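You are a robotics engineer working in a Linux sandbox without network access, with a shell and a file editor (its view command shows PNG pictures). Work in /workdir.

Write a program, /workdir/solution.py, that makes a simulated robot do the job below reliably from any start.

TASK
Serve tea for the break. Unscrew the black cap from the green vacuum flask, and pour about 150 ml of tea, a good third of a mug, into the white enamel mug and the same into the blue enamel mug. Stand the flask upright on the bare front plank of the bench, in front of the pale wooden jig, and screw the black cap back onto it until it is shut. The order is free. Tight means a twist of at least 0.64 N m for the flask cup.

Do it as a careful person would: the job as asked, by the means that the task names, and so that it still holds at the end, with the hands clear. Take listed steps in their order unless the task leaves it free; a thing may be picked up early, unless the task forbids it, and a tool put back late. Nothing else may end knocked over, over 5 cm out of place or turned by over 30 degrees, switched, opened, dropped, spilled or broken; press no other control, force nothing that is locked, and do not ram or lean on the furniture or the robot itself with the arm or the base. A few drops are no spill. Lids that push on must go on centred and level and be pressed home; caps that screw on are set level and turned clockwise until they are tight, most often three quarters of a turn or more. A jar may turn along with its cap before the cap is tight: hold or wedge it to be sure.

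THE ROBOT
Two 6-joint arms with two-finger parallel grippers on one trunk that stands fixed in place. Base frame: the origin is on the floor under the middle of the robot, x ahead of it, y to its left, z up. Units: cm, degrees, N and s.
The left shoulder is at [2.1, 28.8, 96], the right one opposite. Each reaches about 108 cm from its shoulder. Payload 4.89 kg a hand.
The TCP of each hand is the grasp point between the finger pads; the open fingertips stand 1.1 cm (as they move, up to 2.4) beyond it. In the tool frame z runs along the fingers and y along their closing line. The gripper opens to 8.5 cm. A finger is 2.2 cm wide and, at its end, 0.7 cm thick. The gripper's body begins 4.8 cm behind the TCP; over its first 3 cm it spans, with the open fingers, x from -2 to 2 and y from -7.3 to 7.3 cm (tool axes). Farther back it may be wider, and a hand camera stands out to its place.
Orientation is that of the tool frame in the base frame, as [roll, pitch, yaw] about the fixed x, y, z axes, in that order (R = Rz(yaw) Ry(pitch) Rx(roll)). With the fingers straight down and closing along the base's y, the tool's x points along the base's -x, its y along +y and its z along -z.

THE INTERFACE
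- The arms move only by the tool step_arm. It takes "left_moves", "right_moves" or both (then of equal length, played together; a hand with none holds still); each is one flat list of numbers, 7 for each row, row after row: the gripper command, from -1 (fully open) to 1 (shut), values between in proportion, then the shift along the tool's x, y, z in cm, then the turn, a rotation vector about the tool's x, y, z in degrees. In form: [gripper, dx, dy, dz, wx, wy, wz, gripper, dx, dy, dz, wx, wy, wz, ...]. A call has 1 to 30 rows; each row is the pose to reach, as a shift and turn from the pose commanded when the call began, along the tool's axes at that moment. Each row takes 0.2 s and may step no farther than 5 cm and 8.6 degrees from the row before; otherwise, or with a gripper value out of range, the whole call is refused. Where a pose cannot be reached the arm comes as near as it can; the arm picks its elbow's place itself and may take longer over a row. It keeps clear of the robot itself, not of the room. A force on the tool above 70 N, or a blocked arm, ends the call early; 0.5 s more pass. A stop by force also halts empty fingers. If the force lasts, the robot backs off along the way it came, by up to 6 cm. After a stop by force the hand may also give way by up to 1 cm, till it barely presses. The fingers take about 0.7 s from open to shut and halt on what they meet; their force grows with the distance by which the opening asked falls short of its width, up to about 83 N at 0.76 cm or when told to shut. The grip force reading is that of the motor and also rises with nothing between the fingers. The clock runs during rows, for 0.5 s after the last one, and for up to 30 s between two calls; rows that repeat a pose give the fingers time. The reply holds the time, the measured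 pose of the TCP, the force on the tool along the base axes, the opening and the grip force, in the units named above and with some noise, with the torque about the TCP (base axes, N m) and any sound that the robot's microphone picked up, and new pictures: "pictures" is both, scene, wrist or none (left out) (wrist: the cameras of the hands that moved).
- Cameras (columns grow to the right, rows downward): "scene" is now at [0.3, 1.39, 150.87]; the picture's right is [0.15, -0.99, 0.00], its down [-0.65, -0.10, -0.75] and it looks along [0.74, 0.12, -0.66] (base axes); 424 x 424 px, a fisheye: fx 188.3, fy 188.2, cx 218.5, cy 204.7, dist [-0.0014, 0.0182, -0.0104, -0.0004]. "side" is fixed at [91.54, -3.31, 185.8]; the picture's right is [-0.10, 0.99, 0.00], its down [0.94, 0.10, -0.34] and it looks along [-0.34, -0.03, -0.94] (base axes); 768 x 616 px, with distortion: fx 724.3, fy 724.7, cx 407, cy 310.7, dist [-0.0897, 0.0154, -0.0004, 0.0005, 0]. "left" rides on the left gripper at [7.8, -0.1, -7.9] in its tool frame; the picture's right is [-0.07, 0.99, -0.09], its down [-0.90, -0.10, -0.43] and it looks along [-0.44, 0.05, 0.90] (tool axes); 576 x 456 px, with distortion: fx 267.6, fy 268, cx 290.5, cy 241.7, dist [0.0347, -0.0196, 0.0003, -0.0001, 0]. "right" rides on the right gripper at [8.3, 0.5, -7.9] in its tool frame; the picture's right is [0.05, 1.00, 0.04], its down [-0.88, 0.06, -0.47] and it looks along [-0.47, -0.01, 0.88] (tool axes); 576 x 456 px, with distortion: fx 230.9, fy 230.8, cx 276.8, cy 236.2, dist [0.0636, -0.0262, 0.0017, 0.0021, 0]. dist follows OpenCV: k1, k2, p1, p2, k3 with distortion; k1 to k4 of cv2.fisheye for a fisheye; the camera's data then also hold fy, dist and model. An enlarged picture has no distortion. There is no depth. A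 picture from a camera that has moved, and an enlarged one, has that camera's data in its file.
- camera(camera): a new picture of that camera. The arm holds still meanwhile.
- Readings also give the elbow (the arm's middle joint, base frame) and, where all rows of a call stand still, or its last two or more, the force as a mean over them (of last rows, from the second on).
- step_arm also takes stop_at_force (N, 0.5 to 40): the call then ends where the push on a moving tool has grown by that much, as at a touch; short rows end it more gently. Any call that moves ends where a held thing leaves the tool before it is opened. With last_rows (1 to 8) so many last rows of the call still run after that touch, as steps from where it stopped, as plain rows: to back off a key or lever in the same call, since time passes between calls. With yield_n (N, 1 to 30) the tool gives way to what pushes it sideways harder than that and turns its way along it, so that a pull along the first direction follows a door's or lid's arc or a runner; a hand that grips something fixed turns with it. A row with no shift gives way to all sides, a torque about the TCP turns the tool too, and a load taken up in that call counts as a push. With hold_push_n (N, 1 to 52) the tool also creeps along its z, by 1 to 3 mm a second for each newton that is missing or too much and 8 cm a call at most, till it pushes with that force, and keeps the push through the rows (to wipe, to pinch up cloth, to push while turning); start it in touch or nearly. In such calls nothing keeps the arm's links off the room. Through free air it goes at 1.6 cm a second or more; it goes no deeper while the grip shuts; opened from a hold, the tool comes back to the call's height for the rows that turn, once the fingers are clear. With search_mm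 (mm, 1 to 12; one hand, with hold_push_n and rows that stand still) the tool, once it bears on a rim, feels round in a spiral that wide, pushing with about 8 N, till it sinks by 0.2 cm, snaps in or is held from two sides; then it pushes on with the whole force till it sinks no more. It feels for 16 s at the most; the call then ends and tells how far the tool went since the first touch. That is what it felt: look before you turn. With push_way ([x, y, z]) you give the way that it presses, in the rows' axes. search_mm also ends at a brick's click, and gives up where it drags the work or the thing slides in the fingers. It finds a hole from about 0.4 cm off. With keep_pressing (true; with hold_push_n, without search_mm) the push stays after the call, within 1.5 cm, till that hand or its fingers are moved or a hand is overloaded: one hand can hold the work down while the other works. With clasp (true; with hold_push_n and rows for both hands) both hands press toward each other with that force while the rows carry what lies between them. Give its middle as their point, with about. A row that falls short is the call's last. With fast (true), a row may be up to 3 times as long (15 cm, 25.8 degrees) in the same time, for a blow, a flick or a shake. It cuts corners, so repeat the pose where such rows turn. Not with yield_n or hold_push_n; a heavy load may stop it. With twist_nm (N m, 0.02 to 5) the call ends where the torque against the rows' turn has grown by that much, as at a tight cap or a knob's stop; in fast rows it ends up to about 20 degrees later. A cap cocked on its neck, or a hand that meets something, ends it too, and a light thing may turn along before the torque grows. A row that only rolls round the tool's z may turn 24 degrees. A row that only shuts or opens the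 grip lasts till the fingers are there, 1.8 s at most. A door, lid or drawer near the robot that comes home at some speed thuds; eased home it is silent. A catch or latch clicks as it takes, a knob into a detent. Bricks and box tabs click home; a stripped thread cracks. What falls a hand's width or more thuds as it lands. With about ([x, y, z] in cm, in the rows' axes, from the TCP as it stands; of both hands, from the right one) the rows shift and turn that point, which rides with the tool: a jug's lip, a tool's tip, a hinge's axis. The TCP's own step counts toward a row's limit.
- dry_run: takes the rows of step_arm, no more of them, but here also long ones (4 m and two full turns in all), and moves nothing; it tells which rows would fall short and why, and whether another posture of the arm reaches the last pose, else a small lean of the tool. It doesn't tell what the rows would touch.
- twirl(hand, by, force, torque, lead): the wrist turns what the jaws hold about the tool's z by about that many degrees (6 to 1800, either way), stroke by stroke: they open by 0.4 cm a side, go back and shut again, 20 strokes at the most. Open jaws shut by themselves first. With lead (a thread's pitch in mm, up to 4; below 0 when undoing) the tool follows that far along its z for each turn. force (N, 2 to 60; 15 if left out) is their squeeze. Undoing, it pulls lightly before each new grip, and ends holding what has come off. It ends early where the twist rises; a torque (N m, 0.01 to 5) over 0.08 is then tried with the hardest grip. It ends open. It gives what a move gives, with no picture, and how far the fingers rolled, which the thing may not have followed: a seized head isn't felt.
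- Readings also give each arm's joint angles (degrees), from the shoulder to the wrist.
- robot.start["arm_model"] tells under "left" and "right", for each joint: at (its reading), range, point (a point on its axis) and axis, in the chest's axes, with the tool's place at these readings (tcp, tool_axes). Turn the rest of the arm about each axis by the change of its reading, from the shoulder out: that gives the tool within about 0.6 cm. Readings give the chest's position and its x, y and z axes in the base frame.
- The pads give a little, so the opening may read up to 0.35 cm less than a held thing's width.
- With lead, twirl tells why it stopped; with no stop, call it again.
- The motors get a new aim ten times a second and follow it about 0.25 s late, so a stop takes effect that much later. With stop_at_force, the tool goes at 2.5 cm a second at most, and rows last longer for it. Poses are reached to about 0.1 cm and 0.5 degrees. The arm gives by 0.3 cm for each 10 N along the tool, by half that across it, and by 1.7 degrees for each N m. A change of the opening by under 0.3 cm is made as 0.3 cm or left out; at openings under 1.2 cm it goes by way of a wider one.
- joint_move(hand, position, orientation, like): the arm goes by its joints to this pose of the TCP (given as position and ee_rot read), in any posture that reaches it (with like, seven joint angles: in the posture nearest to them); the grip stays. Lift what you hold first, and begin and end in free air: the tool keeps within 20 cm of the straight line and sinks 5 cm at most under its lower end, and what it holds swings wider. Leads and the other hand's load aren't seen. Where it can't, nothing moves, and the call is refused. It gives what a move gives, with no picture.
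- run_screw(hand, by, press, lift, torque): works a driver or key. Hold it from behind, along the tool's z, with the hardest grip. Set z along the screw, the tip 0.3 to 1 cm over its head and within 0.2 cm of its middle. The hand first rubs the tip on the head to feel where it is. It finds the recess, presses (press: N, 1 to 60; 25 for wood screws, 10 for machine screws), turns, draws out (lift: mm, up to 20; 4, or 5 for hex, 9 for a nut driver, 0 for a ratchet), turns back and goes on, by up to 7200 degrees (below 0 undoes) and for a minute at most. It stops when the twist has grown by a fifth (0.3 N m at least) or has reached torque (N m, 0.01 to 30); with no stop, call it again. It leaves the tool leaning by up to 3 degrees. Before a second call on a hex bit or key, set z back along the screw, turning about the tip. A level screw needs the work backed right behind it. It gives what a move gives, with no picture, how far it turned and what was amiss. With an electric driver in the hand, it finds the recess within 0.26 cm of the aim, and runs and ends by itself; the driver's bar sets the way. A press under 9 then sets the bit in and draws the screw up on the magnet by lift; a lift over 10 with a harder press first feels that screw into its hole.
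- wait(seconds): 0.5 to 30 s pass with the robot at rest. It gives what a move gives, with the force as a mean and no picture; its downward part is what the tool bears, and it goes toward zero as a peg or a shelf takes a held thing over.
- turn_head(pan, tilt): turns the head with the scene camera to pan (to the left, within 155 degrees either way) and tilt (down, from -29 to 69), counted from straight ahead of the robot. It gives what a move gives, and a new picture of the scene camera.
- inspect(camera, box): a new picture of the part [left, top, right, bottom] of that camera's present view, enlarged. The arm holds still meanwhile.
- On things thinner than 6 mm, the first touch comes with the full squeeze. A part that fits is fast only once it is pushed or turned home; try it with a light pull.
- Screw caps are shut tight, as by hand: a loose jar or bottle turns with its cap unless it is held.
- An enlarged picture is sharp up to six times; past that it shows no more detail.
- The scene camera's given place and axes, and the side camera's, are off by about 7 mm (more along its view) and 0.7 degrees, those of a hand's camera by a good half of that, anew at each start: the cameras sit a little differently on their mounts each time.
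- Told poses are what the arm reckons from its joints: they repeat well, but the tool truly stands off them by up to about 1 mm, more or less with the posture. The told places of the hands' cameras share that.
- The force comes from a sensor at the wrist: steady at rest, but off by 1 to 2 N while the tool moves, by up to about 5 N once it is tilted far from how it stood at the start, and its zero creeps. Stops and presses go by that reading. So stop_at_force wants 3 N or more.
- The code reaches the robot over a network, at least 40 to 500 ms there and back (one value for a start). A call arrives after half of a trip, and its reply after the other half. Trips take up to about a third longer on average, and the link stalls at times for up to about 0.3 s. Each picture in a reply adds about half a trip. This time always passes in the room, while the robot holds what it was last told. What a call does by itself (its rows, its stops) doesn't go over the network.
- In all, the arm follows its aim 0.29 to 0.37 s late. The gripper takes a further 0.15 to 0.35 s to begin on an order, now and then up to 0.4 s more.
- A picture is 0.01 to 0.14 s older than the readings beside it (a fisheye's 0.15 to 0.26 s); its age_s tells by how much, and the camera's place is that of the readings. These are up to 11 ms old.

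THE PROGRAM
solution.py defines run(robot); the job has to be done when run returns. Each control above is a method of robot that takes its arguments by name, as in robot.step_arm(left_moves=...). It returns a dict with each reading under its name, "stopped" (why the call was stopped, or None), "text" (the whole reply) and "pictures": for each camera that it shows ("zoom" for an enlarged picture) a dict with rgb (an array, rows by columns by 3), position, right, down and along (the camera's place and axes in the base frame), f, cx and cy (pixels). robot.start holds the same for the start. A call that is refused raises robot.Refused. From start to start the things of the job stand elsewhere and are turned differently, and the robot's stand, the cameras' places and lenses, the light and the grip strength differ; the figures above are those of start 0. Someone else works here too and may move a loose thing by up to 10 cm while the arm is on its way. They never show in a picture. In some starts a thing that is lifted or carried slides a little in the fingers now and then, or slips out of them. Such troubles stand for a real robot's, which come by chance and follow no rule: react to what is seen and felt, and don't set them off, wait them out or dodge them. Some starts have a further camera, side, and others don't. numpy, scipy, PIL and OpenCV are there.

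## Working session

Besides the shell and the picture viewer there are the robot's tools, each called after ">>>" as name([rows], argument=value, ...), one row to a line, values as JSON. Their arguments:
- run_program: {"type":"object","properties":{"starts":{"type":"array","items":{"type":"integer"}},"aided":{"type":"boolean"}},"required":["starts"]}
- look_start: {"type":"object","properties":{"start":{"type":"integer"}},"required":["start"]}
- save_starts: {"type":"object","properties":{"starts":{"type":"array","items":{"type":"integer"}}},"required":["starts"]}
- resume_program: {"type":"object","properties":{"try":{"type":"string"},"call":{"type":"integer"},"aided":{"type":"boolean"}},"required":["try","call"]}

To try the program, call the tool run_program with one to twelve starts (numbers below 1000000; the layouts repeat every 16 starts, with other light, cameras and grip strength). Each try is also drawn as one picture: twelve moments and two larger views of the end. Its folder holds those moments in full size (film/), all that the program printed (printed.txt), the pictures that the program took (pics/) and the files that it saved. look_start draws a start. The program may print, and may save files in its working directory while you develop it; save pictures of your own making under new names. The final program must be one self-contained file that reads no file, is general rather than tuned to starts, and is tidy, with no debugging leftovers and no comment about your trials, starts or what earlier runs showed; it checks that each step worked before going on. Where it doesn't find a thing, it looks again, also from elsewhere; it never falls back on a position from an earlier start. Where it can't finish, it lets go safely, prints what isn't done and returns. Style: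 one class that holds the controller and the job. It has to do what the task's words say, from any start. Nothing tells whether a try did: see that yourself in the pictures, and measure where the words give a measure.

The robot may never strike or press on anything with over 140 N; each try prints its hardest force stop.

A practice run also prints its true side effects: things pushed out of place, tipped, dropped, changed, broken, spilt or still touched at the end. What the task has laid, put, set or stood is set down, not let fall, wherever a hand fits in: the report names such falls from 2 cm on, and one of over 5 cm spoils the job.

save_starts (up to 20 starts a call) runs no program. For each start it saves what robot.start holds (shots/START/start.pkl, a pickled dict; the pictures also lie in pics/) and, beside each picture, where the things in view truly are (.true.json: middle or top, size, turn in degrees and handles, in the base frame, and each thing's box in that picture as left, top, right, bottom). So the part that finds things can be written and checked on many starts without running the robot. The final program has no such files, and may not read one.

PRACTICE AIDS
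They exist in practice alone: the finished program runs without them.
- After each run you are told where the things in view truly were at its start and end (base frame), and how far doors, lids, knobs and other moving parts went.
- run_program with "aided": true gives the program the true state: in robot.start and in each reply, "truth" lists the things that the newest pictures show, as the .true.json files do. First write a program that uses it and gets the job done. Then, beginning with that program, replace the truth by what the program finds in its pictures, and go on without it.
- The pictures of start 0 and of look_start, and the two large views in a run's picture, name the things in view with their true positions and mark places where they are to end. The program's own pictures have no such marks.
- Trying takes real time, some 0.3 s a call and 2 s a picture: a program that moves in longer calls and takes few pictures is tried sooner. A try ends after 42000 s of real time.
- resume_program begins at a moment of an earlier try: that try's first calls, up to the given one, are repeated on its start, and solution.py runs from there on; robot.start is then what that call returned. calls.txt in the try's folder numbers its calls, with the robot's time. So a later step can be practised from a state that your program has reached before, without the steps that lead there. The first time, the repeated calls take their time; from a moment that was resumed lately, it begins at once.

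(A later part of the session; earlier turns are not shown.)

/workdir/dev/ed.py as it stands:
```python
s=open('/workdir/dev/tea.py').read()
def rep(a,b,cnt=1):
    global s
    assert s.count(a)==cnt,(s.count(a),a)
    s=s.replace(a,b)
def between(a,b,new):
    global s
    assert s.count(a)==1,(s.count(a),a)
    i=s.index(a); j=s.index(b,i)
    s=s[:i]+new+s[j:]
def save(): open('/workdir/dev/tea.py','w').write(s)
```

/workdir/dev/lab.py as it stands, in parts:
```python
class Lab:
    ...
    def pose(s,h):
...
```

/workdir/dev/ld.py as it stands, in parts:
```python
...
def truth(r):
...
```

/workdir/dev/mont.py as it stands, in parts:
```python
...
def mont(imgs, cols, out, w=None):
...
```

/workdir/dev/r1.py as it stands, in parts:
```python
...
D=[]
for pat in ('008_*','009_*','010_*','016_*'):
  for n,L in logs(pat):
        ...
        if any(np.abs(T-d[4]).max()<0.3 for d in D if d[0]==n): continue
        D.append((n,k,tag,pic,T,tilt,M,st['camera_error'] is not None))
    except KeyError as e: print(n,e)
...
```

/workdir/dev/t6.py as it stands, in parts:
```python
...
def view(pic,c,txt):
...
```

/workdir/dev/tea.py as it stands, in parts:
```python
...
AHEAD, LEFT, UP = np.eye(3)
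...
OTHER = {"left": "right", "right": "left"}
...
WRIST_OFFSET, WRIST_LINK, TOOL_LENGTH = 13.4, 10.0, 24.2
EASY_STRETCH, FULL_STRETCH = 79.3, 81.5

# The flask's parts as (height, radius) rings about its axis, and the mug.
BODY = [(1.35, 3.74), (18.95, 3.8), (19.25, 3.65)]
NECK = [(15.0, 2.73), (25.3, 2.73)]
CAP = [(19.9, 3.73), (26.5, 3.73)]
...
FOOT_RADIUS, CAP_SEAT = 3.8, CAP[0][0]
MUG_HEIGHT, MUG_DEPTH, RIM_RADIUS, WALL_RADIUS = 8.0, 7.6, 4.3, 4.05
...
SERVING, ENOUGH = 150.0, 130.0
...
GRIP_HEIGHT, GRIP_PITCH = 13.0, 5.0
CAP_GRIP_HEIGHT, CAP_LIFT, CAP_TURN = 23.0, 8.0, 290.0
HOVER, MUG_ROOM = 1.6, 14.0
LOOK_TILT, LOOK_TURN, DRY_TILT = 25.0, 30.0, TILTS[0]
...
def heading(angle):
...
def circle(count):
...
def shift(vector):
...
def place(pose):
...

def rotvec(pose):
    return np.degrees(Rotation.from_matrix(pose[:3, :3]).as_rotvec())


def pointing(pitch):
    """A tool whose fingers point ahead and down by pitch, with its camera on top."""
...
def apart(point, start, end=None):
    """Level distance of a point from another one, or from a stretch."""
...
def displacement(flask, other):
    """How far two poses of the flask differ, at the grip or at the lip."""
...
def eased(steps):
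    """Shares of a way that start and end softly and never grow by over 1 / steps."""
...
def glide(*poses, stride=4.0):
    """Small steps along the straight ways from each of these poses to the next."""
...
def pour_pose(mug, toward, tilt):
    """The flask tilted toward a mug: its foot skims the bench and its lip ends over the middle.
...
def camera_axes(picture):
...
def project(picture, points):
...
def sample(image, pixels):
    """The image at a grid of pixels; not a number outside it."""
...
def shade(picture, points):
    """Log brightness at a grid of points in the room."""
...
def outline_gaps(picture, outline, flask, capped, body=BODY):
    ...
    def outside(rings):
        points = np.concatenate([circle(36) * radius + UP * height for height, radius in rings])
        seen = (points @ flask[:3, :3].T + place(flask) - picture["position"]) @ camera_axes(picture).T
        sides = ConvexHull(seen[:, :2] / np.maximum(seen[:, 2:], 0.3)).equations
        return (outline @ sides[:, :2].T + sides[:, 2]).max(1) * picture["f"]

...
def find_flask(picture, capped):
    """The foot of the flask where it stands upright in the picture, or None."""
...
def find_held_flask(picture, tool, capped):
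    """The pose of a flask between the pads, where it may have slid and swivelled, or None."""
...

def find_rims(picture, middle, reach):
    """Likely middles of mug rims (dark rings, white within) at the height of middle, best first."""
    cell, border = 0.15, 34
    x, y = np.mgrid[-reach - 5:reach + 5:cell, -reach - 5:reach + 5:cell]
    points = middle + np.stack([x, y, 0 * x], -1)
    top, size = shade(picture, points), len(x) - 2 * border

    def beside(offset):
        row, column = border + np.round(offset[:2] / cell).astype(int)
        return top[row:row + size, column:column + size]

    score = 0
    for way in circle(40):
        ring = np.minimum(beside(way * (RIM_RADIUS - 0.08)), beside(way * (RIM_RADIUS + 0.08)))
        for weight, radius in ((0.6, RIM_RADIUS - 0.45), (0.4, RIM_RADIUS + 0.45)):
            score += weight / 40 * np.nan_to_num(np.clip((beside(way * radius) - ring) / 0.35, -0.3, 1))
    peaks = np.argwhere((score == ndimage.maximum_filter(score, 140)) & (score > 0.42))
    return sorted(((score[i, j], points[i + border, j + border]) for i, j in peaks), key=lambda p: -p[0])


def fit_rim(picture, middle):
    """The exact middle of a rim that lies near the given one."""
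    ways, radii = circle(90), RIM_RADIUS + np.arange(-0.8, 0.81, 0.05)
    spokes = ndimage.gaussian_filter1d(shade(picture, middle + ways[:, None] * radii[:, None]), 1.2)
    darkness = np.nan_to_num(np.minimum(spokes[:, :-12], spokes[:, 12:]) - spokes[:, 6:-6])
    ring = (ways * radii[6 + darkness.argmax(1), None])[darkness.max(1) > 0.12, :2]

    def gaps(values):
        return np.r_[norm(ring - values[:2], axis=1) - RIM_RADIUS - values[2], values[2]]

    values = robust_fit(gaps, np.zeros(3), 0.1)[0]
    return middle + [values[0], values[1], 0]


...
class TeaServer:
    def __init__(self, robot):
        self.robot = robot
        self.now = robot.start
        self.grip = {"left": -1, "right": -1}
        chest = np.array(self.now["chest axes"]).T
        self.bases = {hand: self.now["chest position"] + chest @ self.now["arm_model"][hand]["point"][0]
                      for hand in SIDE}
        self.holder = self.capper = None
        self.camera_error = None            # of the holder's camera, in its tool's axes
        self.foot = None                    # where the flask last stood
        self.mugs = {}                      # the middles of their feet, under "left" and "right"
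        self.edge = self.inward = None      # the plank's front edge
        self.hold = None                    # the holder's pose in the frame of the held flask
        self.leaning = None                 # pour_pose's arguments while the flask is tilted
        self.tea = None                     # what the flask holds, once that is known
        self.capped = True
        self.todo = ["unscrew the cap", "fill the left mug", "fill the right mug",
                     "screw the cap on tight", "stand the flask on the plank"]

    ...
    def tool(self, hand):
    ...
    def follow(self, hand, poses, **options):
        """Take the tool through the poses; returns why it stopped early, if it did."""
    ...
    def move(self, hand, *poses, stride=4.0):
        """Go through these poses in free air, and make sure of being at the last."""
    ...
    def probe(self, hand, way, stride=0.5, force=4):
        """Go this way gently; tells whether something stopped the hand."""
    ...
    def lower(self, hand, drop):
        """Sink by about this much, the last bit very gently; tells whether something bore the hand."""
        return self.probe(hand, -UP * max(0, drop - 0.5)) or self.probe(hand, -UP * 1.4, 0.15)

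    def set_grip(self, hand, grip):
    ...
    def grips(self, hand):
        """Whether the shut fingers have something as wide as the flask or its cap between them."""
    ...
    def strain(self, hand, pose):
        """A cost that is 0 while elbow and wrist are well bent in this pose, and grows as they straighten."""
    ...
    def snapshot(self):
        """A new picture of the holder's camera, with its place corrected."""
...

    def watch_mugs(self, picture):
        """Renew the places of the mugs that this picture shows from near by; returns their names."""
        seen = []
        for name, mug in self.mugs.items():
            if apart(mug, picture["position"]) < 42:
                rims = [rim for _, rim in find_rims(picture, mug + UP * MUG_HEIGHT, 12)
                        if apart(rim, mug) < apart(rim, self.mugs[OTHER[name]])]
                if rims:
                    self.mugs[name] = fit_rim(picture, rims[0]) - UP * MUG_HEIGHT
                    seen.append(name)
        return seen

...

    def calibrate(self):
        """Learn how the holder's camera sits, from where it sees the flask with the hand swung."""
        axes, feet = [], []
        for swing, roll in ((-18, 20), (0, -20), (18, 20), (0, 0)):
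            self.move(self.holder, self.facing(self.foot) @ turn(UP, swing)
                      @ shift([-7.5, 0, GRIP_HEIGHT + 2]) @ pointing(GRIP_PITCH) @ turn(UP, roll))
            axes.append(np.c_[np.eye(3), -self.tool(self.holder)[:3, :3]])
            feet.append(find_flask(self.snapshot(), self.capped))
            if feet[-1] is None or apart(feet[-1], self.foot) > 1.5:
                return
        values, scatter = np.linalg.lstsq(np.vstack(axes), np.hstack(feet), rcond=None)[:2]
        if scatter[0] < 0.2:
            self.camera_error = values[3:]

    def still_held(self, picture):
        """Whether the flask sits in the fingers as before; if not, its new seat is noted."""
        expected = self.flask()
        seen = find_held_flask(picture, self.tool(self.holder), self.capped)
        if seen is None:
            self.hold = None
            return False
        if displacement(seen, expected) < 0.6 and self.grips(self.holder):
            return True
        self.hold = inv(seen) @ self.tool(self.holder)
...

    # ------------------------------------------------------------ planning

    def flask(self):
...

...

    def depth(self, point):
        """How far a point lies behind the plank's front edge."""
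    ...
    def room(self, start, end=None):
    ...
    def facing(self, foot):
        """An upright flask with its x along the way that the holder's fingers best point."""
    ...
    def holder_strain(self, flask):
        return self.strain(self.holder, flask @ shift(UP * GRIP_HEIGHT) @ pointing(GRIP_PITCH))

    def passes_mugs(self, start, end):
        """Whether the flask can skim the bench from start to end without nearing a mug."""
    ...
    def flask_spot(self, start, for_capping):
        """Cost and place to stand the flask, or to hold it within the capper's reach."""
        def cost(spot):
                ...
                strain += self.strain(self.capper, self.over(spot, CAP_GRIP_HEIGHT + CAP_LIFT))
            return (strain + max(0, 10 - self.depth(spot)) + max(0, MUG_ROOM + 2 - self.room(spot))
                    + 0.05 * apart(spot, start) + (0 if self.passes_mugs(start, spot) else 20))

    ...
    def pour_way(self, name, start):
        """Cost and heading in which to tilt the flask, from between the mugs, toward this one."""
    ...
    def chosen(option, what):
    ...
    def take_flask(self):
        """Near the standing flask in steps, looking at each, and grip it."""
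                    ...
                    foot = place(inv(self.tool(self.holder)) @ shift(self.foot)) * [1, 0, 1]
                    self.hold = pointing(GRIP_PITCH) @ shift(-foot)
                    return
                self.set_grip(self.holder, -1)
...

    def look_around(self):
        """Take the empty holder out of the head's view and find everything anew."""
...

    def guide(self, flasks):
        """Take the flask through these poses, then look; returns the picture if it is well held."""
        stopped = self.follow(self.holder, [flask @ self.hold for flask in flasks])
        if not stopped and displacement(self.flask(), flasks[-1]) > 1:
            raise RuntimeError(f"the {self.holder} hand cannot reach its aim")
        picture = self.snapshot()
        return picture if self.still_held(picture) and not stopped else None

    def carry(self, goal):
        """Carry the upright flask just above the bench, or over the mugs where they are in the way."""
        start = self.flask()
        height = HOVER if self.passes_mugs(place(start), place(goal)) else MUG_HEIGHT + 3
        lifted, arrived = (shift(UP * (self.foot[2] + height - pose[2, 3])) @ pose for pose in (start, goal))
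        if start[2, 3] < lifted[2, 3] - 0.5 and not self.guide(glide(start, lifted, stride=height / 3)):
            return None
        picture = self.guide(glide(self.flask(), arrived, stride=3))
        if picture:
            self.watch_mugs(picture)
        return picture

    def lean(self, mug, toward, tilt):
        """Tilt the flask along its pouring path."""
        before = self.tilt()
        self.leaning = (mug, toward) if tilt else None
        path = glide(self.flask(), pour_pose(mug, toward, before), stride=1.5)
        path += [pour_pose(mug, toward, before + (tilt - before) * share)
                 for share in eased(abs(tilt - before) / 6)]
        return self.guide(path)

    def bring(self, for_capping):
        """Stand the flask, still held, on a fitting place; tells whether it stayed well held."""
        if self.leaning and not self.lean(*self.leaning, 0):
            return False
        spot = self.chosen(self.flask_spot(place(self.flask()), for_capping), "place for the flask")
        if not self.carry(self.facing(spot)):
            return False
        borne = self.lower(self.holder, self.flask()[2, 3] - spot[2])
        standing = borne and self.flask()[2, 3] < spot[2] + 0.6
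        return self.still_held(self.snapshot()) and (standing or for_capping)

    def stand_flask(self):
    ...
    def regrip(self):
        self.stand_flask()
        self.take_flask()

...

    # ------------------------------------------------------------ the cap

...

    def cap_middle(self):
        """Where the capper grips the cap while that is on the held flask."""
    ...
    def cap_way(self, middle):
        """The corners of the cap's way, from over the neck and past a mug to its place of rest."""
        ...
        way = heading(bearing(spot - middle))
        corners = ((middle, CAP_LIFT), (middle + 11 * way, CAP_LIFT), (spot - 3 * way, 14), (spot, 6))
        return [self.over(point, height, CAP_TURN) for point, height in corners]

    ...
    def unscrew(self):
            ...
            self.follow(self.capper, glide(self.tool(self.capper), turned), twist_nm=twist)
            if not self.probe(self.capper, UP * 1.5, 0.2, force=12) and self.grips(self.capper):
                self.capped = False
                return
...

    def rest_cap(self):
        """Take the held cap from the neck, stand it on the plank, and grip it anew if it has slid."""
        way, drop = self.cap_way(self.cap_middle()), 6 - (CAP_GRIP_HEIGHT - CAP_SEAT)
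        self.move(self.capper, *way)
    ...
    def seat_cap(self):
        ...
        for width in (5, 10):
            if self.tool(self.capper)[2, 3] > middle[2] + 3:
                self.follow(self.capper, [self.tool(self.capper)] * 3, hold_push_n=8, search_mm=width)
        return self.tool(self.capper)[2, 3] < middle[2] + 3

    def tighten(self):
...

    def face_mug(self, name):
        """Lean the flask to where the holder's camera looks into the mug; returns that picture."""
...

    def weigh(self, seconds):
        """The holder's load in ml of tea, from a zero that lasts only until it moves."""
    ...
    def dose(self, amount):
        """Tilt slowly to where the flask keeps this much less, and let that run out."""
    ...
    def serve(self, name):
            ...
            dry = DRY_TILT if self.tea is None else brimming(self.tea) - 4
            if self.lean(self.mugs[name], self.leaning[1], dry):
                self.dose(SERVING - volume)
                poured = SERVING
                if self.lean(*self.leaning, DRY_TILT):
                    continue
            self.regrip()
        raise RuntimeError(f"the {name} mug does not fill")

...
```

```bash
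cd /workdir/dev && cat p1.py | head -40; python3 - <<'E'
import pickle,numpy as np
from ld import *
from tea import *
import json,glob
np.set_printoptions(precision=0,suppress=True)
for s in range(16):
    T=None
    for f in glob.glob(f'/workdir/shots/{s}/**/*.true.json',recursive=True):
        t=json.load(open(f)); t=t if isinstance(t,list) else t.get('things',t)
        if sum('mug' in a['name'] for a in t)==2 and any('bench' in a['name'] for a in t): T=t
    F,M,B=truth({'truth':T}); inw=heading(B['yaw']+90); c=np.array(B.get('centre',B.get('top')))
    d=lambda p:((p-c)@inw+13.9)
    print(s,'edge x %.0f'%(c[0]-13.9),'flask d%.0f y%.0f'%(d(F),F[1]),' '.join('mug d%.0f y%.0f'%(d(m),m[1]) for m in M),'sep %.0f'%apart(*M))
E
```

```text
import pickle,time
from lay import layout
import base
from tea import *
np.set_printoptions(precision=1,suppress=True)
print(pointing(5)[:3,:3]-base.level_tool(0,5), Rotation.from_matrix(pointing(5)[:3,:3]).as_euler('xyz',degrees=True))
class R: pass
def setup(s):
    r=R(); r.start=pickle.load(open(f'/workdir/shots/{s}/start.pkl','rb'))
    T=layout(s); S=TeaServer(r)
    f=[t for t in T if t['name']=='vacuum flask'][0]; zb=f['foot_top_z'][0]
    ms=sorted([np.array([*t['centre'][:2],zb])-1.6*heading(t['yaw']) for t in T if 'mug' in t['name']],key=lambda m:m[1])
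    B=[t for t in T if 'bench' in t['name']][0]
    S.inward=heading(B['yaw']+90); S.edge=np.array(B['top'])-13.9*S.inward; S.foot=np.array([*f['centre'][:2],zb]); S.mugs=dict(zip(('right','left'),ms))
    return S,r
if __name__=='__main__':
  for s in range(16):
    S,r=setup(s)
    t=time.time()
    try: S.choose_hands()
    except RuntimeError as e: print(s,e); continue
    c,w=S.flask_spot(S.foot,True); cc,cs=S.cap_spot()
    print(s,S.holder,'%.1fs'%(time.time()-t),'work %.1f'%c,w[:2],'d%.0f r%.1f'%(S.depth(w),S.room(w)),'cap %.1f'%cc,cs[:2])
    A={h:base.Arm(r.start['arm_model'][h],r.start['chest position'],r.start['chest axes']) for h in SIDE}
    P=S.over(w,31); print('     capper',A[S.capper].ik(P[:3,3],P[:3,:3],A[S.capper].at))
    for n in (S.holder,S.capper):
        c,tw=S.pour_way(n,w); q=[10,20,110,40,-80,0]; out=[]
        for th in (0,25,66,100):
            P=pour_pose(S.mugs[n],tw,th)@shift(UP*13)@pointing(5); q=A[S.holder].ik(P[:3,3],P[:3,:3],q); out.append(q[2:].round().astype(int))
        w=place(pour_pose(S.mugs[n],tw,0))
        print('    ',n,'%.1f'%c,tw,'d%.0f'%S.depth(w),*out)
0 edge x 67 flask d16 y-5 mug d7 y-34 mug d9 y11 sep 45
1 edge x 67 flask d9 y17 mug d9 y-2 mug d15 y37 sep 40
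2 edge x 73 flask d9 y12 mug d17 y-18 mug d20 y23 sep 42
3 edge x 68 flask d5 y2 mug d16 y-20 mug d22 y36 sep 56
4 edge x 72 flask d7 y-15 mug d17 y-47 mug d7 y24 sep 71
5 edge x 67 flask d14 y-16 mug d6 y-28 mug d9 y17 sep 45
6 edge x 75 flask d14 y-9 mug d16 y-32 mug d12 y20 sep 52
7 edge x 71 flask d21 y13 mug d19 y-21 mug d14 y46 sep 68
8 edge x 76 flask d16 y-16 mug d7 y-48 mug d16 y16 sep 65
9 edge x 70 flask d6 y-13 mug d14 y-50 mug d5 y16 sep 65
10 edge x 73 flask d8 y7 mug d5 y-5 mug d6 y23 sep 28
11 edge x 74 flask d17 y-18 mug d9 y-43 mug d12 y7 sep 51
12 edge x 70 flask d4 y18 mug d7 y-16 mug d12 y38 sep 54
13 edge x 69 flask d14 y16 mug d8 y-20 mug d19 y55 sep 76
14 edge x 67 flask d18 y-2 mug d16 y-41 mug d21 y11 sep 52
15 edge x 70 flask d17 y-4 mug d17 y-25 mug d15 y20 sep 45
```

```bash
cd /workdir/dev && cat > r2.py <<'E'
from tea import *
import tea,pickle,sys
from multiprocessing import Pool
np.set_printoptions(precision=2,suppress=True,linewidth=200)
D=pickle.load(open('rims.pkl','rb'))
def job(i):
    n,k,tag,pic,T,tilt,M,cal=D[i]; out=[]
    for m in M:
        if apart(m,pic['position'])<42:
            R=find_rims(pic,m+UP*8,12)
            t=[s for s,r in R if apart(r,m)<2]; f=[s for s,r in R if min(apart(r,x) for x in M)>=2]
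            look=tilt>15 and m is min(M,key=lambda x:apart(x,place(T)+30*T[:3,0]))
            e=apart(fit_rim(pic,[r for s,r in R if apart(r,m)<2][0]),m) if t else np.nan
            out.append((i,look,max(t,default=0),max(f,default=0),e))
    return out
if __name__=='__main__':
    with Pool(2) as p: O=np.array(sum(p.map(job,range(len(D))),[]))
    Lk=O[O[:,1]>0]; print('look n',len(Lk),'scores',np.percentile(Lk[:,2],[0,2,5,10,25,50,90]),'err',np.nanpercentile(Lk[:,4],[50,90,100]))
    print('weakest',[(D[int(o[0])][0][4:],D[int(o[0])][1],round(o[2],2)) for o in Lk[np.argsort(Lk[:,2])[:6]]])
    N=O[O[:,1]==0]; print('other n',len(N),'seen',(N[:,2]>0).mean().round(2),'err',np.nanpercentile(N[:,4],[50,90,100]))
    print('false',[(D[int(o[0])][0],D[int(o[0])][1],round(o[3],2),round(o[2],2)) for o in O[np.argsort(-O[:,3])[:8]] if o[3]>0])
E
sed -i 's/(score > 0.42)/(score > 0.25)/' tea.py; time python3 r2.py
```

```text
look n 51 scores [0.   0.   0.   0.37 0.59 0.78 0.95] err [0.24 0.41 0.61]
weakest [('start38', 56, np.float64(0.0)), ('start43', 68, np.float64(0.0)), ('start43', 52, np.float64(0.0)), ('start47', 62, np.float64(0.0)), ('start52', 64, np.float64(0.31)), ('start47', 109, np.float64(0.37))]
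other n 659 seen 0.54 err [0.36 0.72 1.81]
false [('010_start38', 14, np.float64(0.51), np.float64(0.0)), ('010_start38', 54, np.float64(0.48), np.float64(0.0)), ('010_start36', 48, np.float64(0.45), np.float64(0.0)), ('016_start47', 14, np.float64(0.44), np.float64(0.0)), ('010_start38', 12, np.float64(0.43), np.float64(0.74)), ('010_start33', 26, np.float64(0.43), np.float64(0.0)), ('010_start37', 129, np.float64(0.43), np.float64(0.0)), ('016_start44', 26, np.float64(0.42), np.float64(0.0))]
real	0m9.472s
user	0m15.628s
sys	0m2.084s
```

```bash
cd /workdir/dev && cat > r3.py <<'E'
from r2 import *
from mont import mont
ims=[]
for a in sys.argv[1:]:
    n,k=a.split(':'); d=[d for d in D if d[0].endswith(n) and d[1]==int(k)][0]; pic=d[3]; im=pic['rgb'][...,::-1].copy()
    for m in d[6]:
        if apart(m,pic['position'])<42:
            for s,r in find_rims(pic,m+UP*8,12)[:1]:
                for p in project(pic,r+circle(24)*4.3): cv2.circle(im,(int(np.clip(p[0],-9,999)),int(np.clip(p[1],-9,999))),2,(0,0,255),-1)
    ims.append(im)
mont(ims,4,'m1.png',380)
E
python3 r3.py 010_start38:14 010_start38:54 010_start36:48 016_start47:14 010_start33:26 010_start43:68 010_start43:52 016_start47:109
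```

```text
(no output)
```

View /workdir/dev/m1.png

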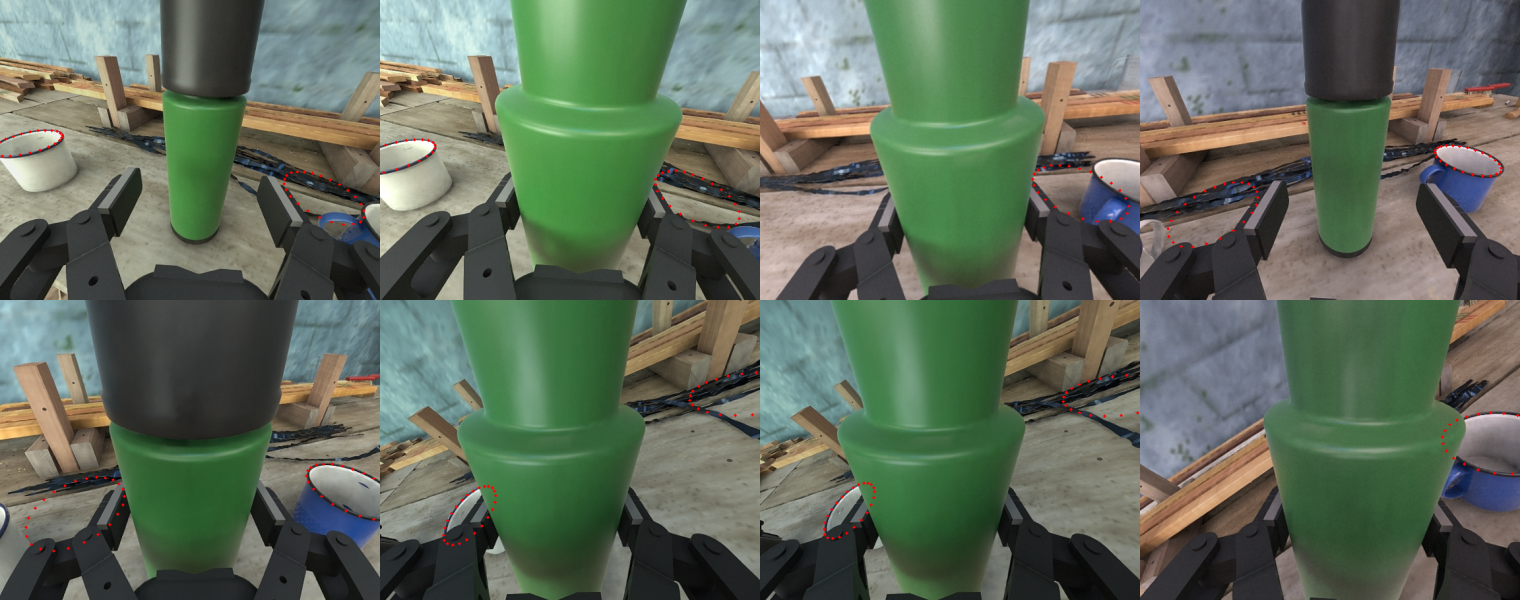

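```bash
cd /workdir/dev && python3 - <<'E'
from ed import *
between("def find_rims(","def fit_rim(",'''def without(picture, *solids):
    """The picture with these solids, each given by its corners, blanked out."""
    rgb = picture["rgb"].astype(np.float32)
    for corners in solids:
        pixels = np.clip(project(picture, corners), -9999, 9999).astype(np.int32)
        cv2.fillConvexPoly(rgb, cv2.convexHull(pixels), (math.nan,) * 3)
    return {**picture, "rgb": rgb}


def find_rims(picture, middle, reach):
    """Scores and middles of mug rims (dark rings, white within) around middle, the best first."""
    cell, border = 0.15, 34
    x, y = np.mgrid[-reach - 5:reach + 5:cell, -reach - 5:reach + 5:cell]
    points = middle + np.stack([x, y, 0 * x], -1)
    top, size = shade(picture, points), len(x) - 2 * border

    def beside(offset):
        row, column = border + np.round(offset[:2] / cell).astype(int)
        return top[row:row + size, column:column + size]

    spokes = []
    for way in circle(40):
        ring = np.minimum(beside(way * (RIM_RADIUS - 0.08)), beside(way * (RIM_RADIUS + 0.08)))
        inner, outer = (np.clip((beside(way * radius) - ring) / 0.35, -0.3, 1)
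                        for radius in (RIM_RADIUS - 0.45, RIM_RADIUS + 0.45))
        spokes.append(0.6 * inner + 0.4 * outer)
    score = np.nansum(spokes, 0) / np.maximum(np.isfinite(spokes).sum(0), 20)
    peaks = np.argwhere((score == ndimage.maximum_filter(score, 140)) & (score > 0.25))
    return sorted(((score[i, j], points[i + border, j + border]) for i, j in peaks), key=lambda p: -p[0])


''')
rep('''def rotvec(pose):''','''def carried(pose, points):
    """Points of a thing in the base frame, when the thing is in this pose."""
    return points @ pose[:3, :3].T + place(pose)


def lathe(rings):
    return np.concatenate([circle(36) * radius + UP * height for height, radius in rings])


def rotvec(pose):''')
rep('''        points = np.concatenate([circle(36) * radius + UP * height for height, radius in rings])
        seen = (points @ flask[:3, :3].T + place(flask) - picture["position"]) @ camera_axes(picture).T
''','''        seen = (carried(flask, lathe(rings)) - picture["position"]) @ camera_axes(picture).T
''')
rep('''EASY_STRETCH, FULL_STRETCH = 79.3, 81.5
''','''EASY_STRETCH, FULL_STRETCH = 79.3, 81.5
GRIPPER = np.array([(a * x, b * y, z) for x, y, z in ((1.3, 5.3, 2.2), (2.2, 7.5, -3), (3, 7.5, -6))
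                    for a in (-1, 1) for b in (-1, 1)])
''')
save()
E
python3 - <<'E'
import re
s=open('/workdir/dev/r1.py').read()
s=s.replace("        D.append((n,k,tag,pic,","        fl=shift(st['foot']) if st['hold'] is None else T@inv(st['hold'])\n        pic['fl']=fl\n        D.append((n,k,tag,pic,").replace("'008_*',","")
open('/workdir/dev/r1.py','w').write(s)
s=open('/workdir/dev/r2.py').read()
s=s.replace("def job(i):","def masked(pic,T): return without(pic,carried(T,GRIPPER),carried(pic['fl'],lathe([(0,4),(19.5,4)])),carried(pic['fl'],lathe([(15,3),(26,3)])))\ndef job(i):").replace("out=[]\n","out=[]; pic=masked(pic,T)\n")
open('/workdir/dev/r2.py','w').write(s)
s=open('/workdir/dev/r3.py').read()
s=s.replace("pic=d[3]; im=pic['rgb'][...,::-1].copy()","pic=masked(d[3],d[4]); im=np.where(np.isnan(pic['rgb']),d[3]['rgb']//2+100,d[3]['rgb'])[...,::-1].copy()")
open('/workdir/dev/r3.py','w').write(s)
E
python3 r1.py; python3 r2.py | sed 's/np.float64//g'
```

```text
425
look n 51 scores [0.   0.   0.   0.49 0.75 0.91 0.97] err [0.25 0.44 0.6 ]
weakest [('start38', 56, (0.0)), ('start43', 68, (0.0)), ('start43', 52, (0.0)), ('start47', 62, (0.0)), ('start52', 64, (0.41)), ('start47', 109, (0.49))]
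other n 659 seen 0.48 err [0.35 0.76 1.8 ]
false [('016_start44', 26, (0.6), (0.0)), ('010_start43', 68, (0.6), (0.0)), ('010_start43', 144, (0.59), (0.0)), ('010_start43', 88, (0.58), (0.0)), ('010_start43', 52, (0.58), (0.0)), ('009_start10', 49, (0.57), (0.89)), ('010_start33', 14, (0.56), (0.0)), ('010_start43', 48, (0.54), (0.0))]
```

```bash
cd /workdir/dev && python3 r3.py 016_start44:26 010_start43:68 009_start10:49 010_start33:14 016_start52:64 016_start47:109 010_start38:56 010_start43:144; python3 - <<'E'
from r2 import *
from mont import mont
ims=[cv2.imread('m1.png')]
row=[]
for n,k in (('016_start52',64),('016_start47',109),('016_start50',57),('016_start49',59),('016_start45',55)):
    d=[d for d in D if d[0]==n and d[1]>=k and d[5]>15][0]; pic=masked(d[3],d[4]); m=min(d[6],key=lambda x:apart(x,place(d[4])+30*d[4][:3,0]))
    x,y=np.mgrid[6:-6:-0.04,6:-6:-0.04]; im=np.nan_to_num(sample(pic['rgb'],project(pic,m+UP*8+np.stack([x,y,0*x],-1)))).astype(np.uint8)[...,::-1].copy()
    for p in circle(24)*4.3/0.04: cv2.circle(im,(int(150+p[0]),int(150+p[1])),1,(0,0,255),-1)
    row.append(im)
r=np.hstack(row); cv2.imwrite('m1.png',np.vstack([ims[0][:,:1500],r]))
E
```

```text
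(no output)
```

View /workdir/dev/m1.png

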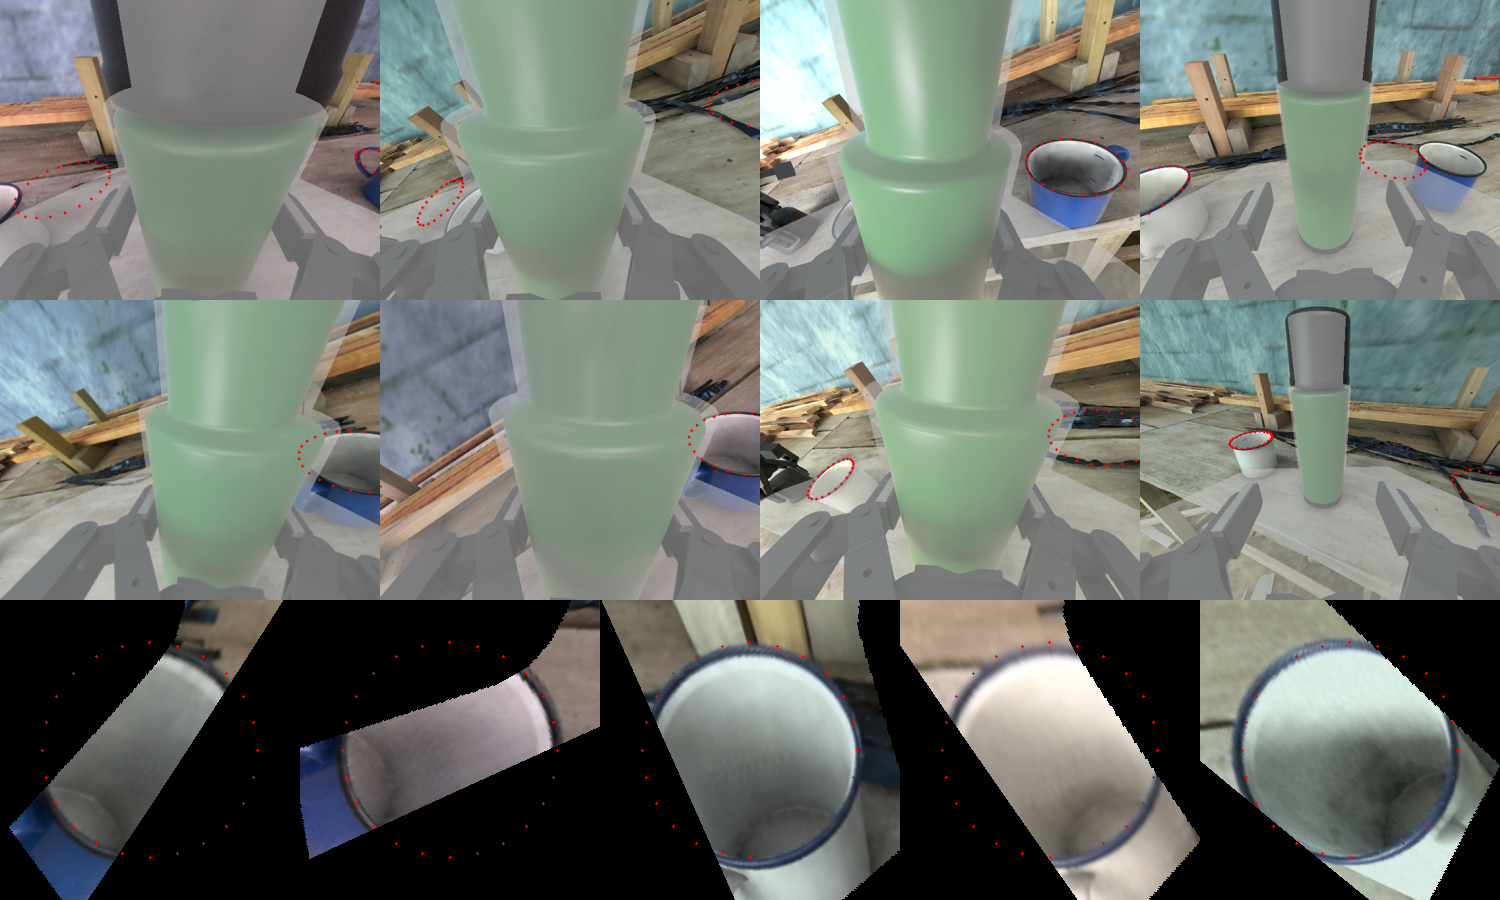

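```bash
cd /workdir/dev && python3 - <<'E'
from ed import *
rep('''    """Scores and middles of mug rims (dark rings, white within) around middle, the best first."""
''','''    """Scores and middles of mug rims (dark rings, white within) around middle, the best first.

    The farther from middle a rim lies, the more of it has to be in view.
    """
''')
rep('''    score = np.nansum(spokes, 0) / np.maximum(np.isfinite(spokes).sum(0), 20)
''','''    needed = np.interp(np.hypot(x, y)[border:-border, border:-border], [2, 3], [10, 28])
    score = np.nansum(spokes, 0) / np.maximum(np.isfinite(spokes).sum(0), needed)
''')
save()
E
sed -i "s/print('other n',len(N),'seen',(N\[:,2\]>0).mean().round(2),'err',np.nanpercentile(N\[:,4\],\[50,90,100\]))/print('other n',len(N),'seen',(N[:,2]>0.62).mean().round(2),'err',np.nanpercentile(N[N[:,2]>0.62,4],[50,90,100]))/; s/\[:6\]\])/[:10]])/" r2.py; python3 r2.py | sed 's/np.float64//g'
```

```text
look n 51 scores [0.   0.   0.   0.82 0.9  0.93 0.98] err [0.25 0.44 0.6 ]
weakest [('start38', 56, (0.0)), ('start43', 68, (0.0)), ('start43', 52, (0.0)), ('start47', 62, (0.0)), ('start36', 56, (0.81)), ('start52', 64, (0.82))]
other n 659 seen 0.49 err [0.35 0.76 1.8 ]
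false [('016_start52', 12, (0.63), (0.0)), ('010_start43', 52, (0.53), (0.0)), ('010_start43', 144, (0.49), (0.0)), ('010_start42', 48, (0.48), (0.0)), ('010_start43', 68, (0.47), (0.0)), ('010_start42', 68, (0.46), (0.0)), ('010_start43', 88, (0.45), (0.0)), ('009_start10', 14, (0.43), (0.0))]
```

```bash
cd /workdir/dev && python3 - <<'E'
from r2 import *
out=[]
for n,k,tag,pic,T,tilt,M,cal in D:
    pic=masked(pic,T)
    for m in M:
        d=apart(m,pic['position'])
        if d<42:
            R=[r for s,r in find_rims(pic,m+UP*8,4) if s>0.62]
            if R: out.append((cal,d,apart(fit_rim(pic,R[0]),m)))
O=np.array(out)
for cal in (0,1):
    for a,b in ((0,22),(22,28),(28,34),(34,42)):
        e=O[(O[:,0]==cal)&(O[:,1]>=a)&(O[:,1]<b),2]
        if len(e): print(cal,a,b,len(e),np.percentile(e,[50,90,100]))
E
```

```text
0 0 22 2 [0.67 0.71 0.72]
0 22 28 13 [0.6  0.97 1.59]
0 28 34 7 [0.48 1.32 1.68]
0 34 42 29 [0.73 1.45 1.97]
1 0 22 127 [0.22 0.43 0.65]
1 22 28 74 [0.32 0.5  0.75]
1 28 34 72 [0.38 0.62 0.94]
1 34 42 48 [0.45 0.85 1.56]
```

```bash
cd /workdir/dev && python3 - <<'E'
from ed import *
rep("(score > 0.25))","(score > 0.42))")
rep("CAP_GRIP_HEIGHT, CAP_LIFT, CAP_TURN = 23.0, 8.0, 290.0","CAP_GRIP_HEIGHT, CAP_LIFT, CAP_TURN = 23.0, 9.5, 290.0")
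rep('''        self.leaning = None                 # pour''','''        self.secure = False                 # whether the flask is held just as it was gripped
        self.leaning = None                 # pour''')
between("    def watch_mugs(","    def calibrate(",'''    def past_flask(self, picture):
        """What the holder's camera sees beside the gripper and the flask."""
        flask = shift(self.foot) if self.hold is None else self.flask()
        parts = (BODY, CAP if self.capped else NECK)
        return without(picture, carried(self.tool(self.holder), GRIPPER),
                       *(carried(flask, lathe(rings) * 1.02) for rings in parts))

    def watch_mugs(self, picture):
        """Renew the places of the mugs that this picture shows from near by; returns their names."""
        picture, seen = self.past_flask(picture), []
        for name, mug in self.mugs.items():
            if apart(mug, picture["position"]) < 36 and self.camera_error is not None:
                rims = [rim for score, rim in find_rims(picture, mug + UP * MUG_HEIGHT, 12)
                        if score > 0.66 and apart(rim, mug) < apart(rim, self.mugs[OTHER[name]])]
                if rims:
                    self.mugs[name] = fit_rim(picture, rims[0]) - UP * MUG_HEIGHT
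                    seen.append(name)
        return seen

    def sight_flask(self):
        """Renew the place of the standing flask by the holder's camera; returns by how much."""
        picture = self.snapshot()
        foot = find_flask(picture, self.capped)
        if foot is None:
            return math.inf
        change, self.foot = apart(foot, self.foot), foot
        for point in (self.edge, *self.mugs.values()):
            point[2] = foot[2]
        self.watch_mugs(picture)
        return change

''')
between("    def still_held(","    # ------------------------------------------------------------ planning",'''    def check_hold(self):
        """See how the flask sits in the fingers, and note it if it has slid; returns the picture."""
        picture = self.snapshot()
        seen = find_held_flask(picture, self.tool(self.holder), self.capped)
        if not self.grips(self.holder):
            self.release_flask()
            raise RuntimeError("the flask has slipped out of the fingers")
        if seen is None:
            self.secure = False
        elif displacement(seen, self.flask()) > 0.6:
            self.hold, self.secure = inv(seen) @ self.tool(self.holder), False
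        return picture

''')
rep('''        return self.strain(self.holder, flask @ shift(UP * GRIP_HEIGHT) @ pointing(GRIP_PITCH))
''','''        hold = shift(UP * GRIP_HEIGHT) @ pointing(GRIP_PITCH) if self.hold is None else self.hold
        return self.strain(self.holder, flask @ hold)
''')
rep('''                    self.hold = pointing(GRIP_PITCH) @ shift(-foot)
''','''                    self.hold, self.secure = pointing(GRIP_PITCH) @ shift(-foot), True
''')
between("    def guide(","    # ------------------------------------------------------------ the cap",'''    def guide(self, flasks):
        """Take the flask through these poses, then look; returns the picture."""
        stopped = self.follow(self.holder, [flask @ self.hold for flask in flasks])
        if stopped or displacement(self.flask(), flasks[-1]) > 1:
            self.secure = False
        return self.check_hold()

    def carry(self, goal):
        """Carry the upright flask just above the bench, or over the mugs where they are in the way."""
        start = self.flask()
        height = HOVER if self.passes_mugs(place(start), place(goal)) else MUG_HEIGHT + 3
        lifted, arrived = (shift(UP * (self.foot[2] + height - pose[2, 3])) @ pose for pose in (start, goal))
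        if start[2, 3] < lifted[2, 3] - 0.5:
            self.guide(glide(start, lifted, stride=height / 3))
        if self.flask()[2, 3] > lifted[2, 3] - 0.6:
            self.watch_mugs(self.guide(glide(self.flask(), arrived, stride=3)))

    def lean(self, mug, toward, tilt):
        """Tilt the flask along its pouring path; returns the picture from there."""
        before = self.tilt()
        self.leaning = (mug, toward) if tilt else None
        path = glide(self.flask(), pour_pose(mug, toward, before), stride=1.5)
        path += [pour_pose(mug, toward, before + (tilt - before) * share)
                 for share in eased(abs(tilt - before) / 6)]
        return self.guide(path)

    def bring(self, for_capping):
        spot = self.chosen(self.flask_spot(place(self.flask()), for_capping), "place for the flask")
        self.carry(self.facing(spot))

    def set_down(self):
        """Lower the flask; tells whether it stands upright on the bench."""
        borne = self.lower(self.holder, self.flask()[2, 3] - self.foot[2])
        self.check_hold()
        return borne and self.tilt() < 4 and self.flask()[2, 3] < self.foot[2] + 1.3

    def release_flask(self):
        self.foot = np.r_[place(self.tool(self.holder))[:2], self.foot[2]]
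        self.hold, self.leaning, self.secure = None, None, False
        self.set_grip(self.holder, -1)
        self.move(self.holder, self.tool(self.holder) @ shift(UP * -14), stride=2)

    def stand_flask(self, least_depth=FOOT_RADIUS - 1):
        """Stand the flask on the plank, let go and draw back."""
        for _ in range(8):
            if self.leaning:
                self.lean(*self.leaning, 0)
            elif self.tilt() > 4 or self.depth(place(self.flask())) < least_depth:
                self.bring(for_capping=False)
            elif self.set_down():
                self.release_flask()
                return
        raise RuntimeError("the flask could not be stood on the plank")

    def secure_flask(self):
        """Grip the flask anew, unless it is well held."""
        if not self.secure:
            if self.hold is not None:
                self.stand_flask()
            self.take_flask()

    def present(self):
        """Hold the flask upright where the capper reaches it."""
        for _ in range(6):
            self.secure_flask()
            self.bring(for_capping=True)
            self.set_down()
            if self.secure:
                return
        raise RuntimeError("the flask keeps slipping")

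''')
rep("self.probe(hand, -UP * 1.4, 0.15)","self.probe(hand, -UP * 2.2, 0.15)")
rep("(spot - 3 * way, 14), (spot, 6))","(spot - 3 * way, 16), (spot, 8.5))")
rep("self.cap_way(self.cap_middle()), 6 - (CAP","self.cap_way(self.cap_middle()), 8.5 - (CAP")
rep('''            if not self.probe(self.capper, UP * 1.5, 0.2, force=12) and self.grips(self.capper):
''','''            self.probe(self.capper, UP * 3, 0.2, force=12)
            if self.tool(self.capper)[2, 3] > self.cap_middle()[2] + 2.7 and self.grips(self.capper):
''')
rep("self.tool(self.capper)[2, 3] > middle[2] + 3:","self.tool(self.capper)[2, 3] > middle[2] + 4:")
rep("self.tool(self.capper)[2, 3] < middle[2] + 3\n","self.tool(self.capper)[2, 3] < middle[2] + 4\n")
between("    def face_mug(","    def weigh(",'''    def near_mug(self, name):
        """Carry the flask toward where it starts to lean; a long way is halted for a look."""
        start = place(self.flask())
        toward = self.chosen(self.pour_way(name, start), f"way to pour into the {name} mug")
        leaning = (self.mugs[name], toward)
        stand = pour_pose(*leaning, 0)
        distance = apart(start, place(stand))
        halt = 9 / distance if distance > 14 else 0
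        self.carry(shift((start - place(stand)) * halt) @ stand)
        if self.secure and not halt:
            self.leaning = leaning

    def face_mug(self, name):
        """Lean the flask to where the holder's camera looks into the mug; returns that picture."""
        for _ in range(16):
            self.secure_flask()
            mug = self.mugs[name]
            if not self.leaning:
                self.near_mug(name)
            elif apart(mug, self.leaning[0]) > 2.5:
                self.lean(*self.leaning, 0)
            else:
                picture = self.lean(mug, self.leaning[1], LOOK_TILT)
                if self.secure and name not in self.watch_mugs(picture):
                    self.stand_flask()
                    self.look_around()
                elif self.secure and apart(self.mugs[name], mug) < 1.5:
                    return self.past_flask(picture)
        raise RuntimeError(f"the flask could not be brought to the {name} mug")

''')
rep('''            if self.lean(self.mugs[name], self.leaning[1], dry):
                self.dose(SERVING - volume)
                poured = SERVING
                if self.lean(*self.leaning, DRY_TILT):
                    continue
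            self.regrip()
''','''            self.lean(self.mugs[name], self.leaning[1], dry)
            if self.secure:
                self.dose(SERVING - volume)
                poured = SERVING
                self.lean(*self.leaning, DRY_TILT)
''')
rep('''        self.stand_flask()
        if self.sight_flask() == math.inf''','''        self.stand_flask(least_depth=7)
        if self.sight_flask() == math.inf''')
save()
E
grep -n "regrip\|still_held" tea.py; python3 p1.py | grep -v "^ " | cut -c1-110
```

```text
[[ 0.  0.  0.]
0 left 1.2s work 0.3 [79.4 -8. ] d12 r19.0 cap 0.0 [ 78.3 -58. ]
1 left 1.3s work 10.5 [66.9 12. ] d0 r16.8 cap 0.0 [ 77.6 -26. ]
2 left 1.3s work 5.9 [78.9 -6. ] d6 r15.8 cap 0.0 [ 80.4 -42. ]
3 left 1.4s work 1.1 [78.5 -6. ] d10 r15.4 cap 0.0 [ 78.5 -44. ]
4 right 1.3s work 6.6 [79.2  8. ] d5 r16.4 cap 2.2 [86.2 46. ]
5 left 1.3s work 0.2 [ 81.1 -12. ] d12 r16.6 cap 0.0 [ 83.3 -52. ]
6 right 1.4s work 7.5 [79.  6.] d4 r16.2 cap 0.0 [85.6 44. ]
7 left 1.3s work 4.2 [ 80.4 -10. ] d8 r15.8 cap 0.1 [ 85.4 -44. ]
8 right 1.2s work 9.0 [80.  8.] d3 r15.7 cap 2.0 [86.7 40. ]
9 right 1.1s work 7.0 [75.1  0. ] d4 r16.0 cap 0.0 [85.4 40. ]
10 right 1.0s work 5.3 [81. 10.] d8 r13.3 cap 0.1 [81.1 46. ]
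11 right 1.4s work 11.1 [74. -2.] d0 r16.2 cap 1.1 [86. 32.]
12 left 1.4s work 4.9 [75.5  0. ] d6 r16.3 cap 0.0 [ 78.8 -40. ]
13 left 1.2s work 5.0 [77.2 -4. ] d6 r16.9 cap 0.0 [ 86.2 -44. ]
14 right 1.3s work 1.5 [75.7  0. ] d9 r16.1 cap 0.1 [75.5 36. ]
15 left 1.3s work 0.5 [ 79.9 -10. ] d10 r16.2 cap 0.1 [ 78.6 -48. ]
```

```bash
cd /workdir/dev && python3 - <<'E'
from ed import *
rep('''            return (strain + max(0, 10 - self.depth(spot)) + max(0, MUG_ROOM + 2 - self.room(spot))
                    + 0.05''','''            return (strain + max(0, 10 - self.depth(spot)) ** 2 / 5 + max(0, MUG_ROOM + 2 - self.room(spot))
                    + 0.05''')
save()
E
python3 p1.py | grep -v "^     [lr]" | cut -c1-70 | tail -32 | paste - - ; sed -n 1,40p ../runs/014_start32/printed.txt | head -5; ls ../runs/014_start32
```

```text
0 left 1.3s work 0.3 [79.4 -8. ] d12 r19.0 cap 0.0 [ 78.3 -58. ]	     capper [15.3 47.4 32.3 79.7 90.  15.3]
1 left 1.5s work 15.5 [68.9 10. ] d2 r14.0 cap 0.0 [ 77.6 -26. ]	     capper [30.1 48.7 30.8 79.5 90.  30.1]
2 left 1.2s work 5.1 [78.9 -6. ] d6 r15.8 cap 0.0 [ 80.4 -42. ]	     capper [16.8 48.5 29.9 78.4 90.  16.8]
3 left 1.4s work 0.6 [77.5 -4. ] d9 r17.7 cap 0.0 [ 78.5 -44. ]	     capper [18.5 47.7 31.1 78.7 90.  18.5]
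4 right 1.5s work 6.6 [79.2  8. ] d5 r16.4 cap 2.2 [86.2 46. ]	     capper [15.4 47.5 30.4 77.8 90.  15.4]
5 left 1.2s work 0.2 [ 81.1 -12. ] d12 r16.6 cap 0.0 [ 83.3 -52. ]	     capper [12.2 47.  33.4 80.4 90.  12.2]
6 right 1.4s work 8.7 [79.  6.] d4 r16.2 cap 0.0 [85.6 44. ]	     capper [16.8 48.5 30.  78.5 90.  16.8]
7 left 1.4s work 3.0 [ 80.4 -10. ] d8 r15.8 cap 0.1 [ 85.4 -44. ]	     capper [13.8 48.  30.  78.  90.  13.8]
8 right 1.3s work 11.6 [81.3 12. ] d4 r13.1 cap 2.0 [86.7 40. ]	     capper [12.2 47.3 32.6 80.  90.  12.2]
9 right 1.3s work 8.2 [75.1  0. ] d4 r16.0 cap 0.0 [85.4 40. ]	     capper [21.7 47.6 30.5 78.1 90.  21.7]
10 right 1.0s work 4.1 [81. 10.] d8 r13.3 cap 0.1 [81.1 46. ]	     capper [13.6 48.7 30.3 79.1 90.  13.6]
11 right 1.1s work 19.3 [75.1  0. ] d1 r14.1 cap 1.1 [86. 32.]	     capper [21.7 47.3 32.1 79.4 90.  21.7]
12 left 1.1s work 4.1 [75.5  0. ] d6 r16.3 cap 0.0 [ 78.8 -40. ]	     capper [21.6 47.9 31.4 79.3 90.  21.6]
13 left 1.2s work 4.2 [77.2 -4. ] d6 r16.9 cap 0.0 [ 86.2 -44. ]	     capper [18.6 47.2 31.6 78.8 90.  18.5]
14 right 1.2s work 0.7 [75.7  0. ] d9 r16.1 cap 0.1 [75.5 36. ]	     capper [21.6 48.3 31.2 79.5 90.  21.6]
15 left 1.2s work 0.5 [ 79.9 -10. ] d10 r16.2 cap 0.1 [ 78.6 -48. ]	     capper [13.8 46.2 34.8 81.  90.  13.8]
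[{'name': 'flask cup', 'centre': [96.2, -6.4, 80.6], 'size': [7.4, 7.2, 6.6], 'yaw': -88.0, 'tilt': 96, 'foot_top_z': [75.1, 86.0]}]
[-8.8, 39.0, 0.0, 88.5, 151.2, 50.6, 124.7]
[-4.8, 58.6, 0.0, 61.3, 137.3, 42.4, 113.1]
calls.txt
film
film.png
pics
printed.txt
solution.py
```

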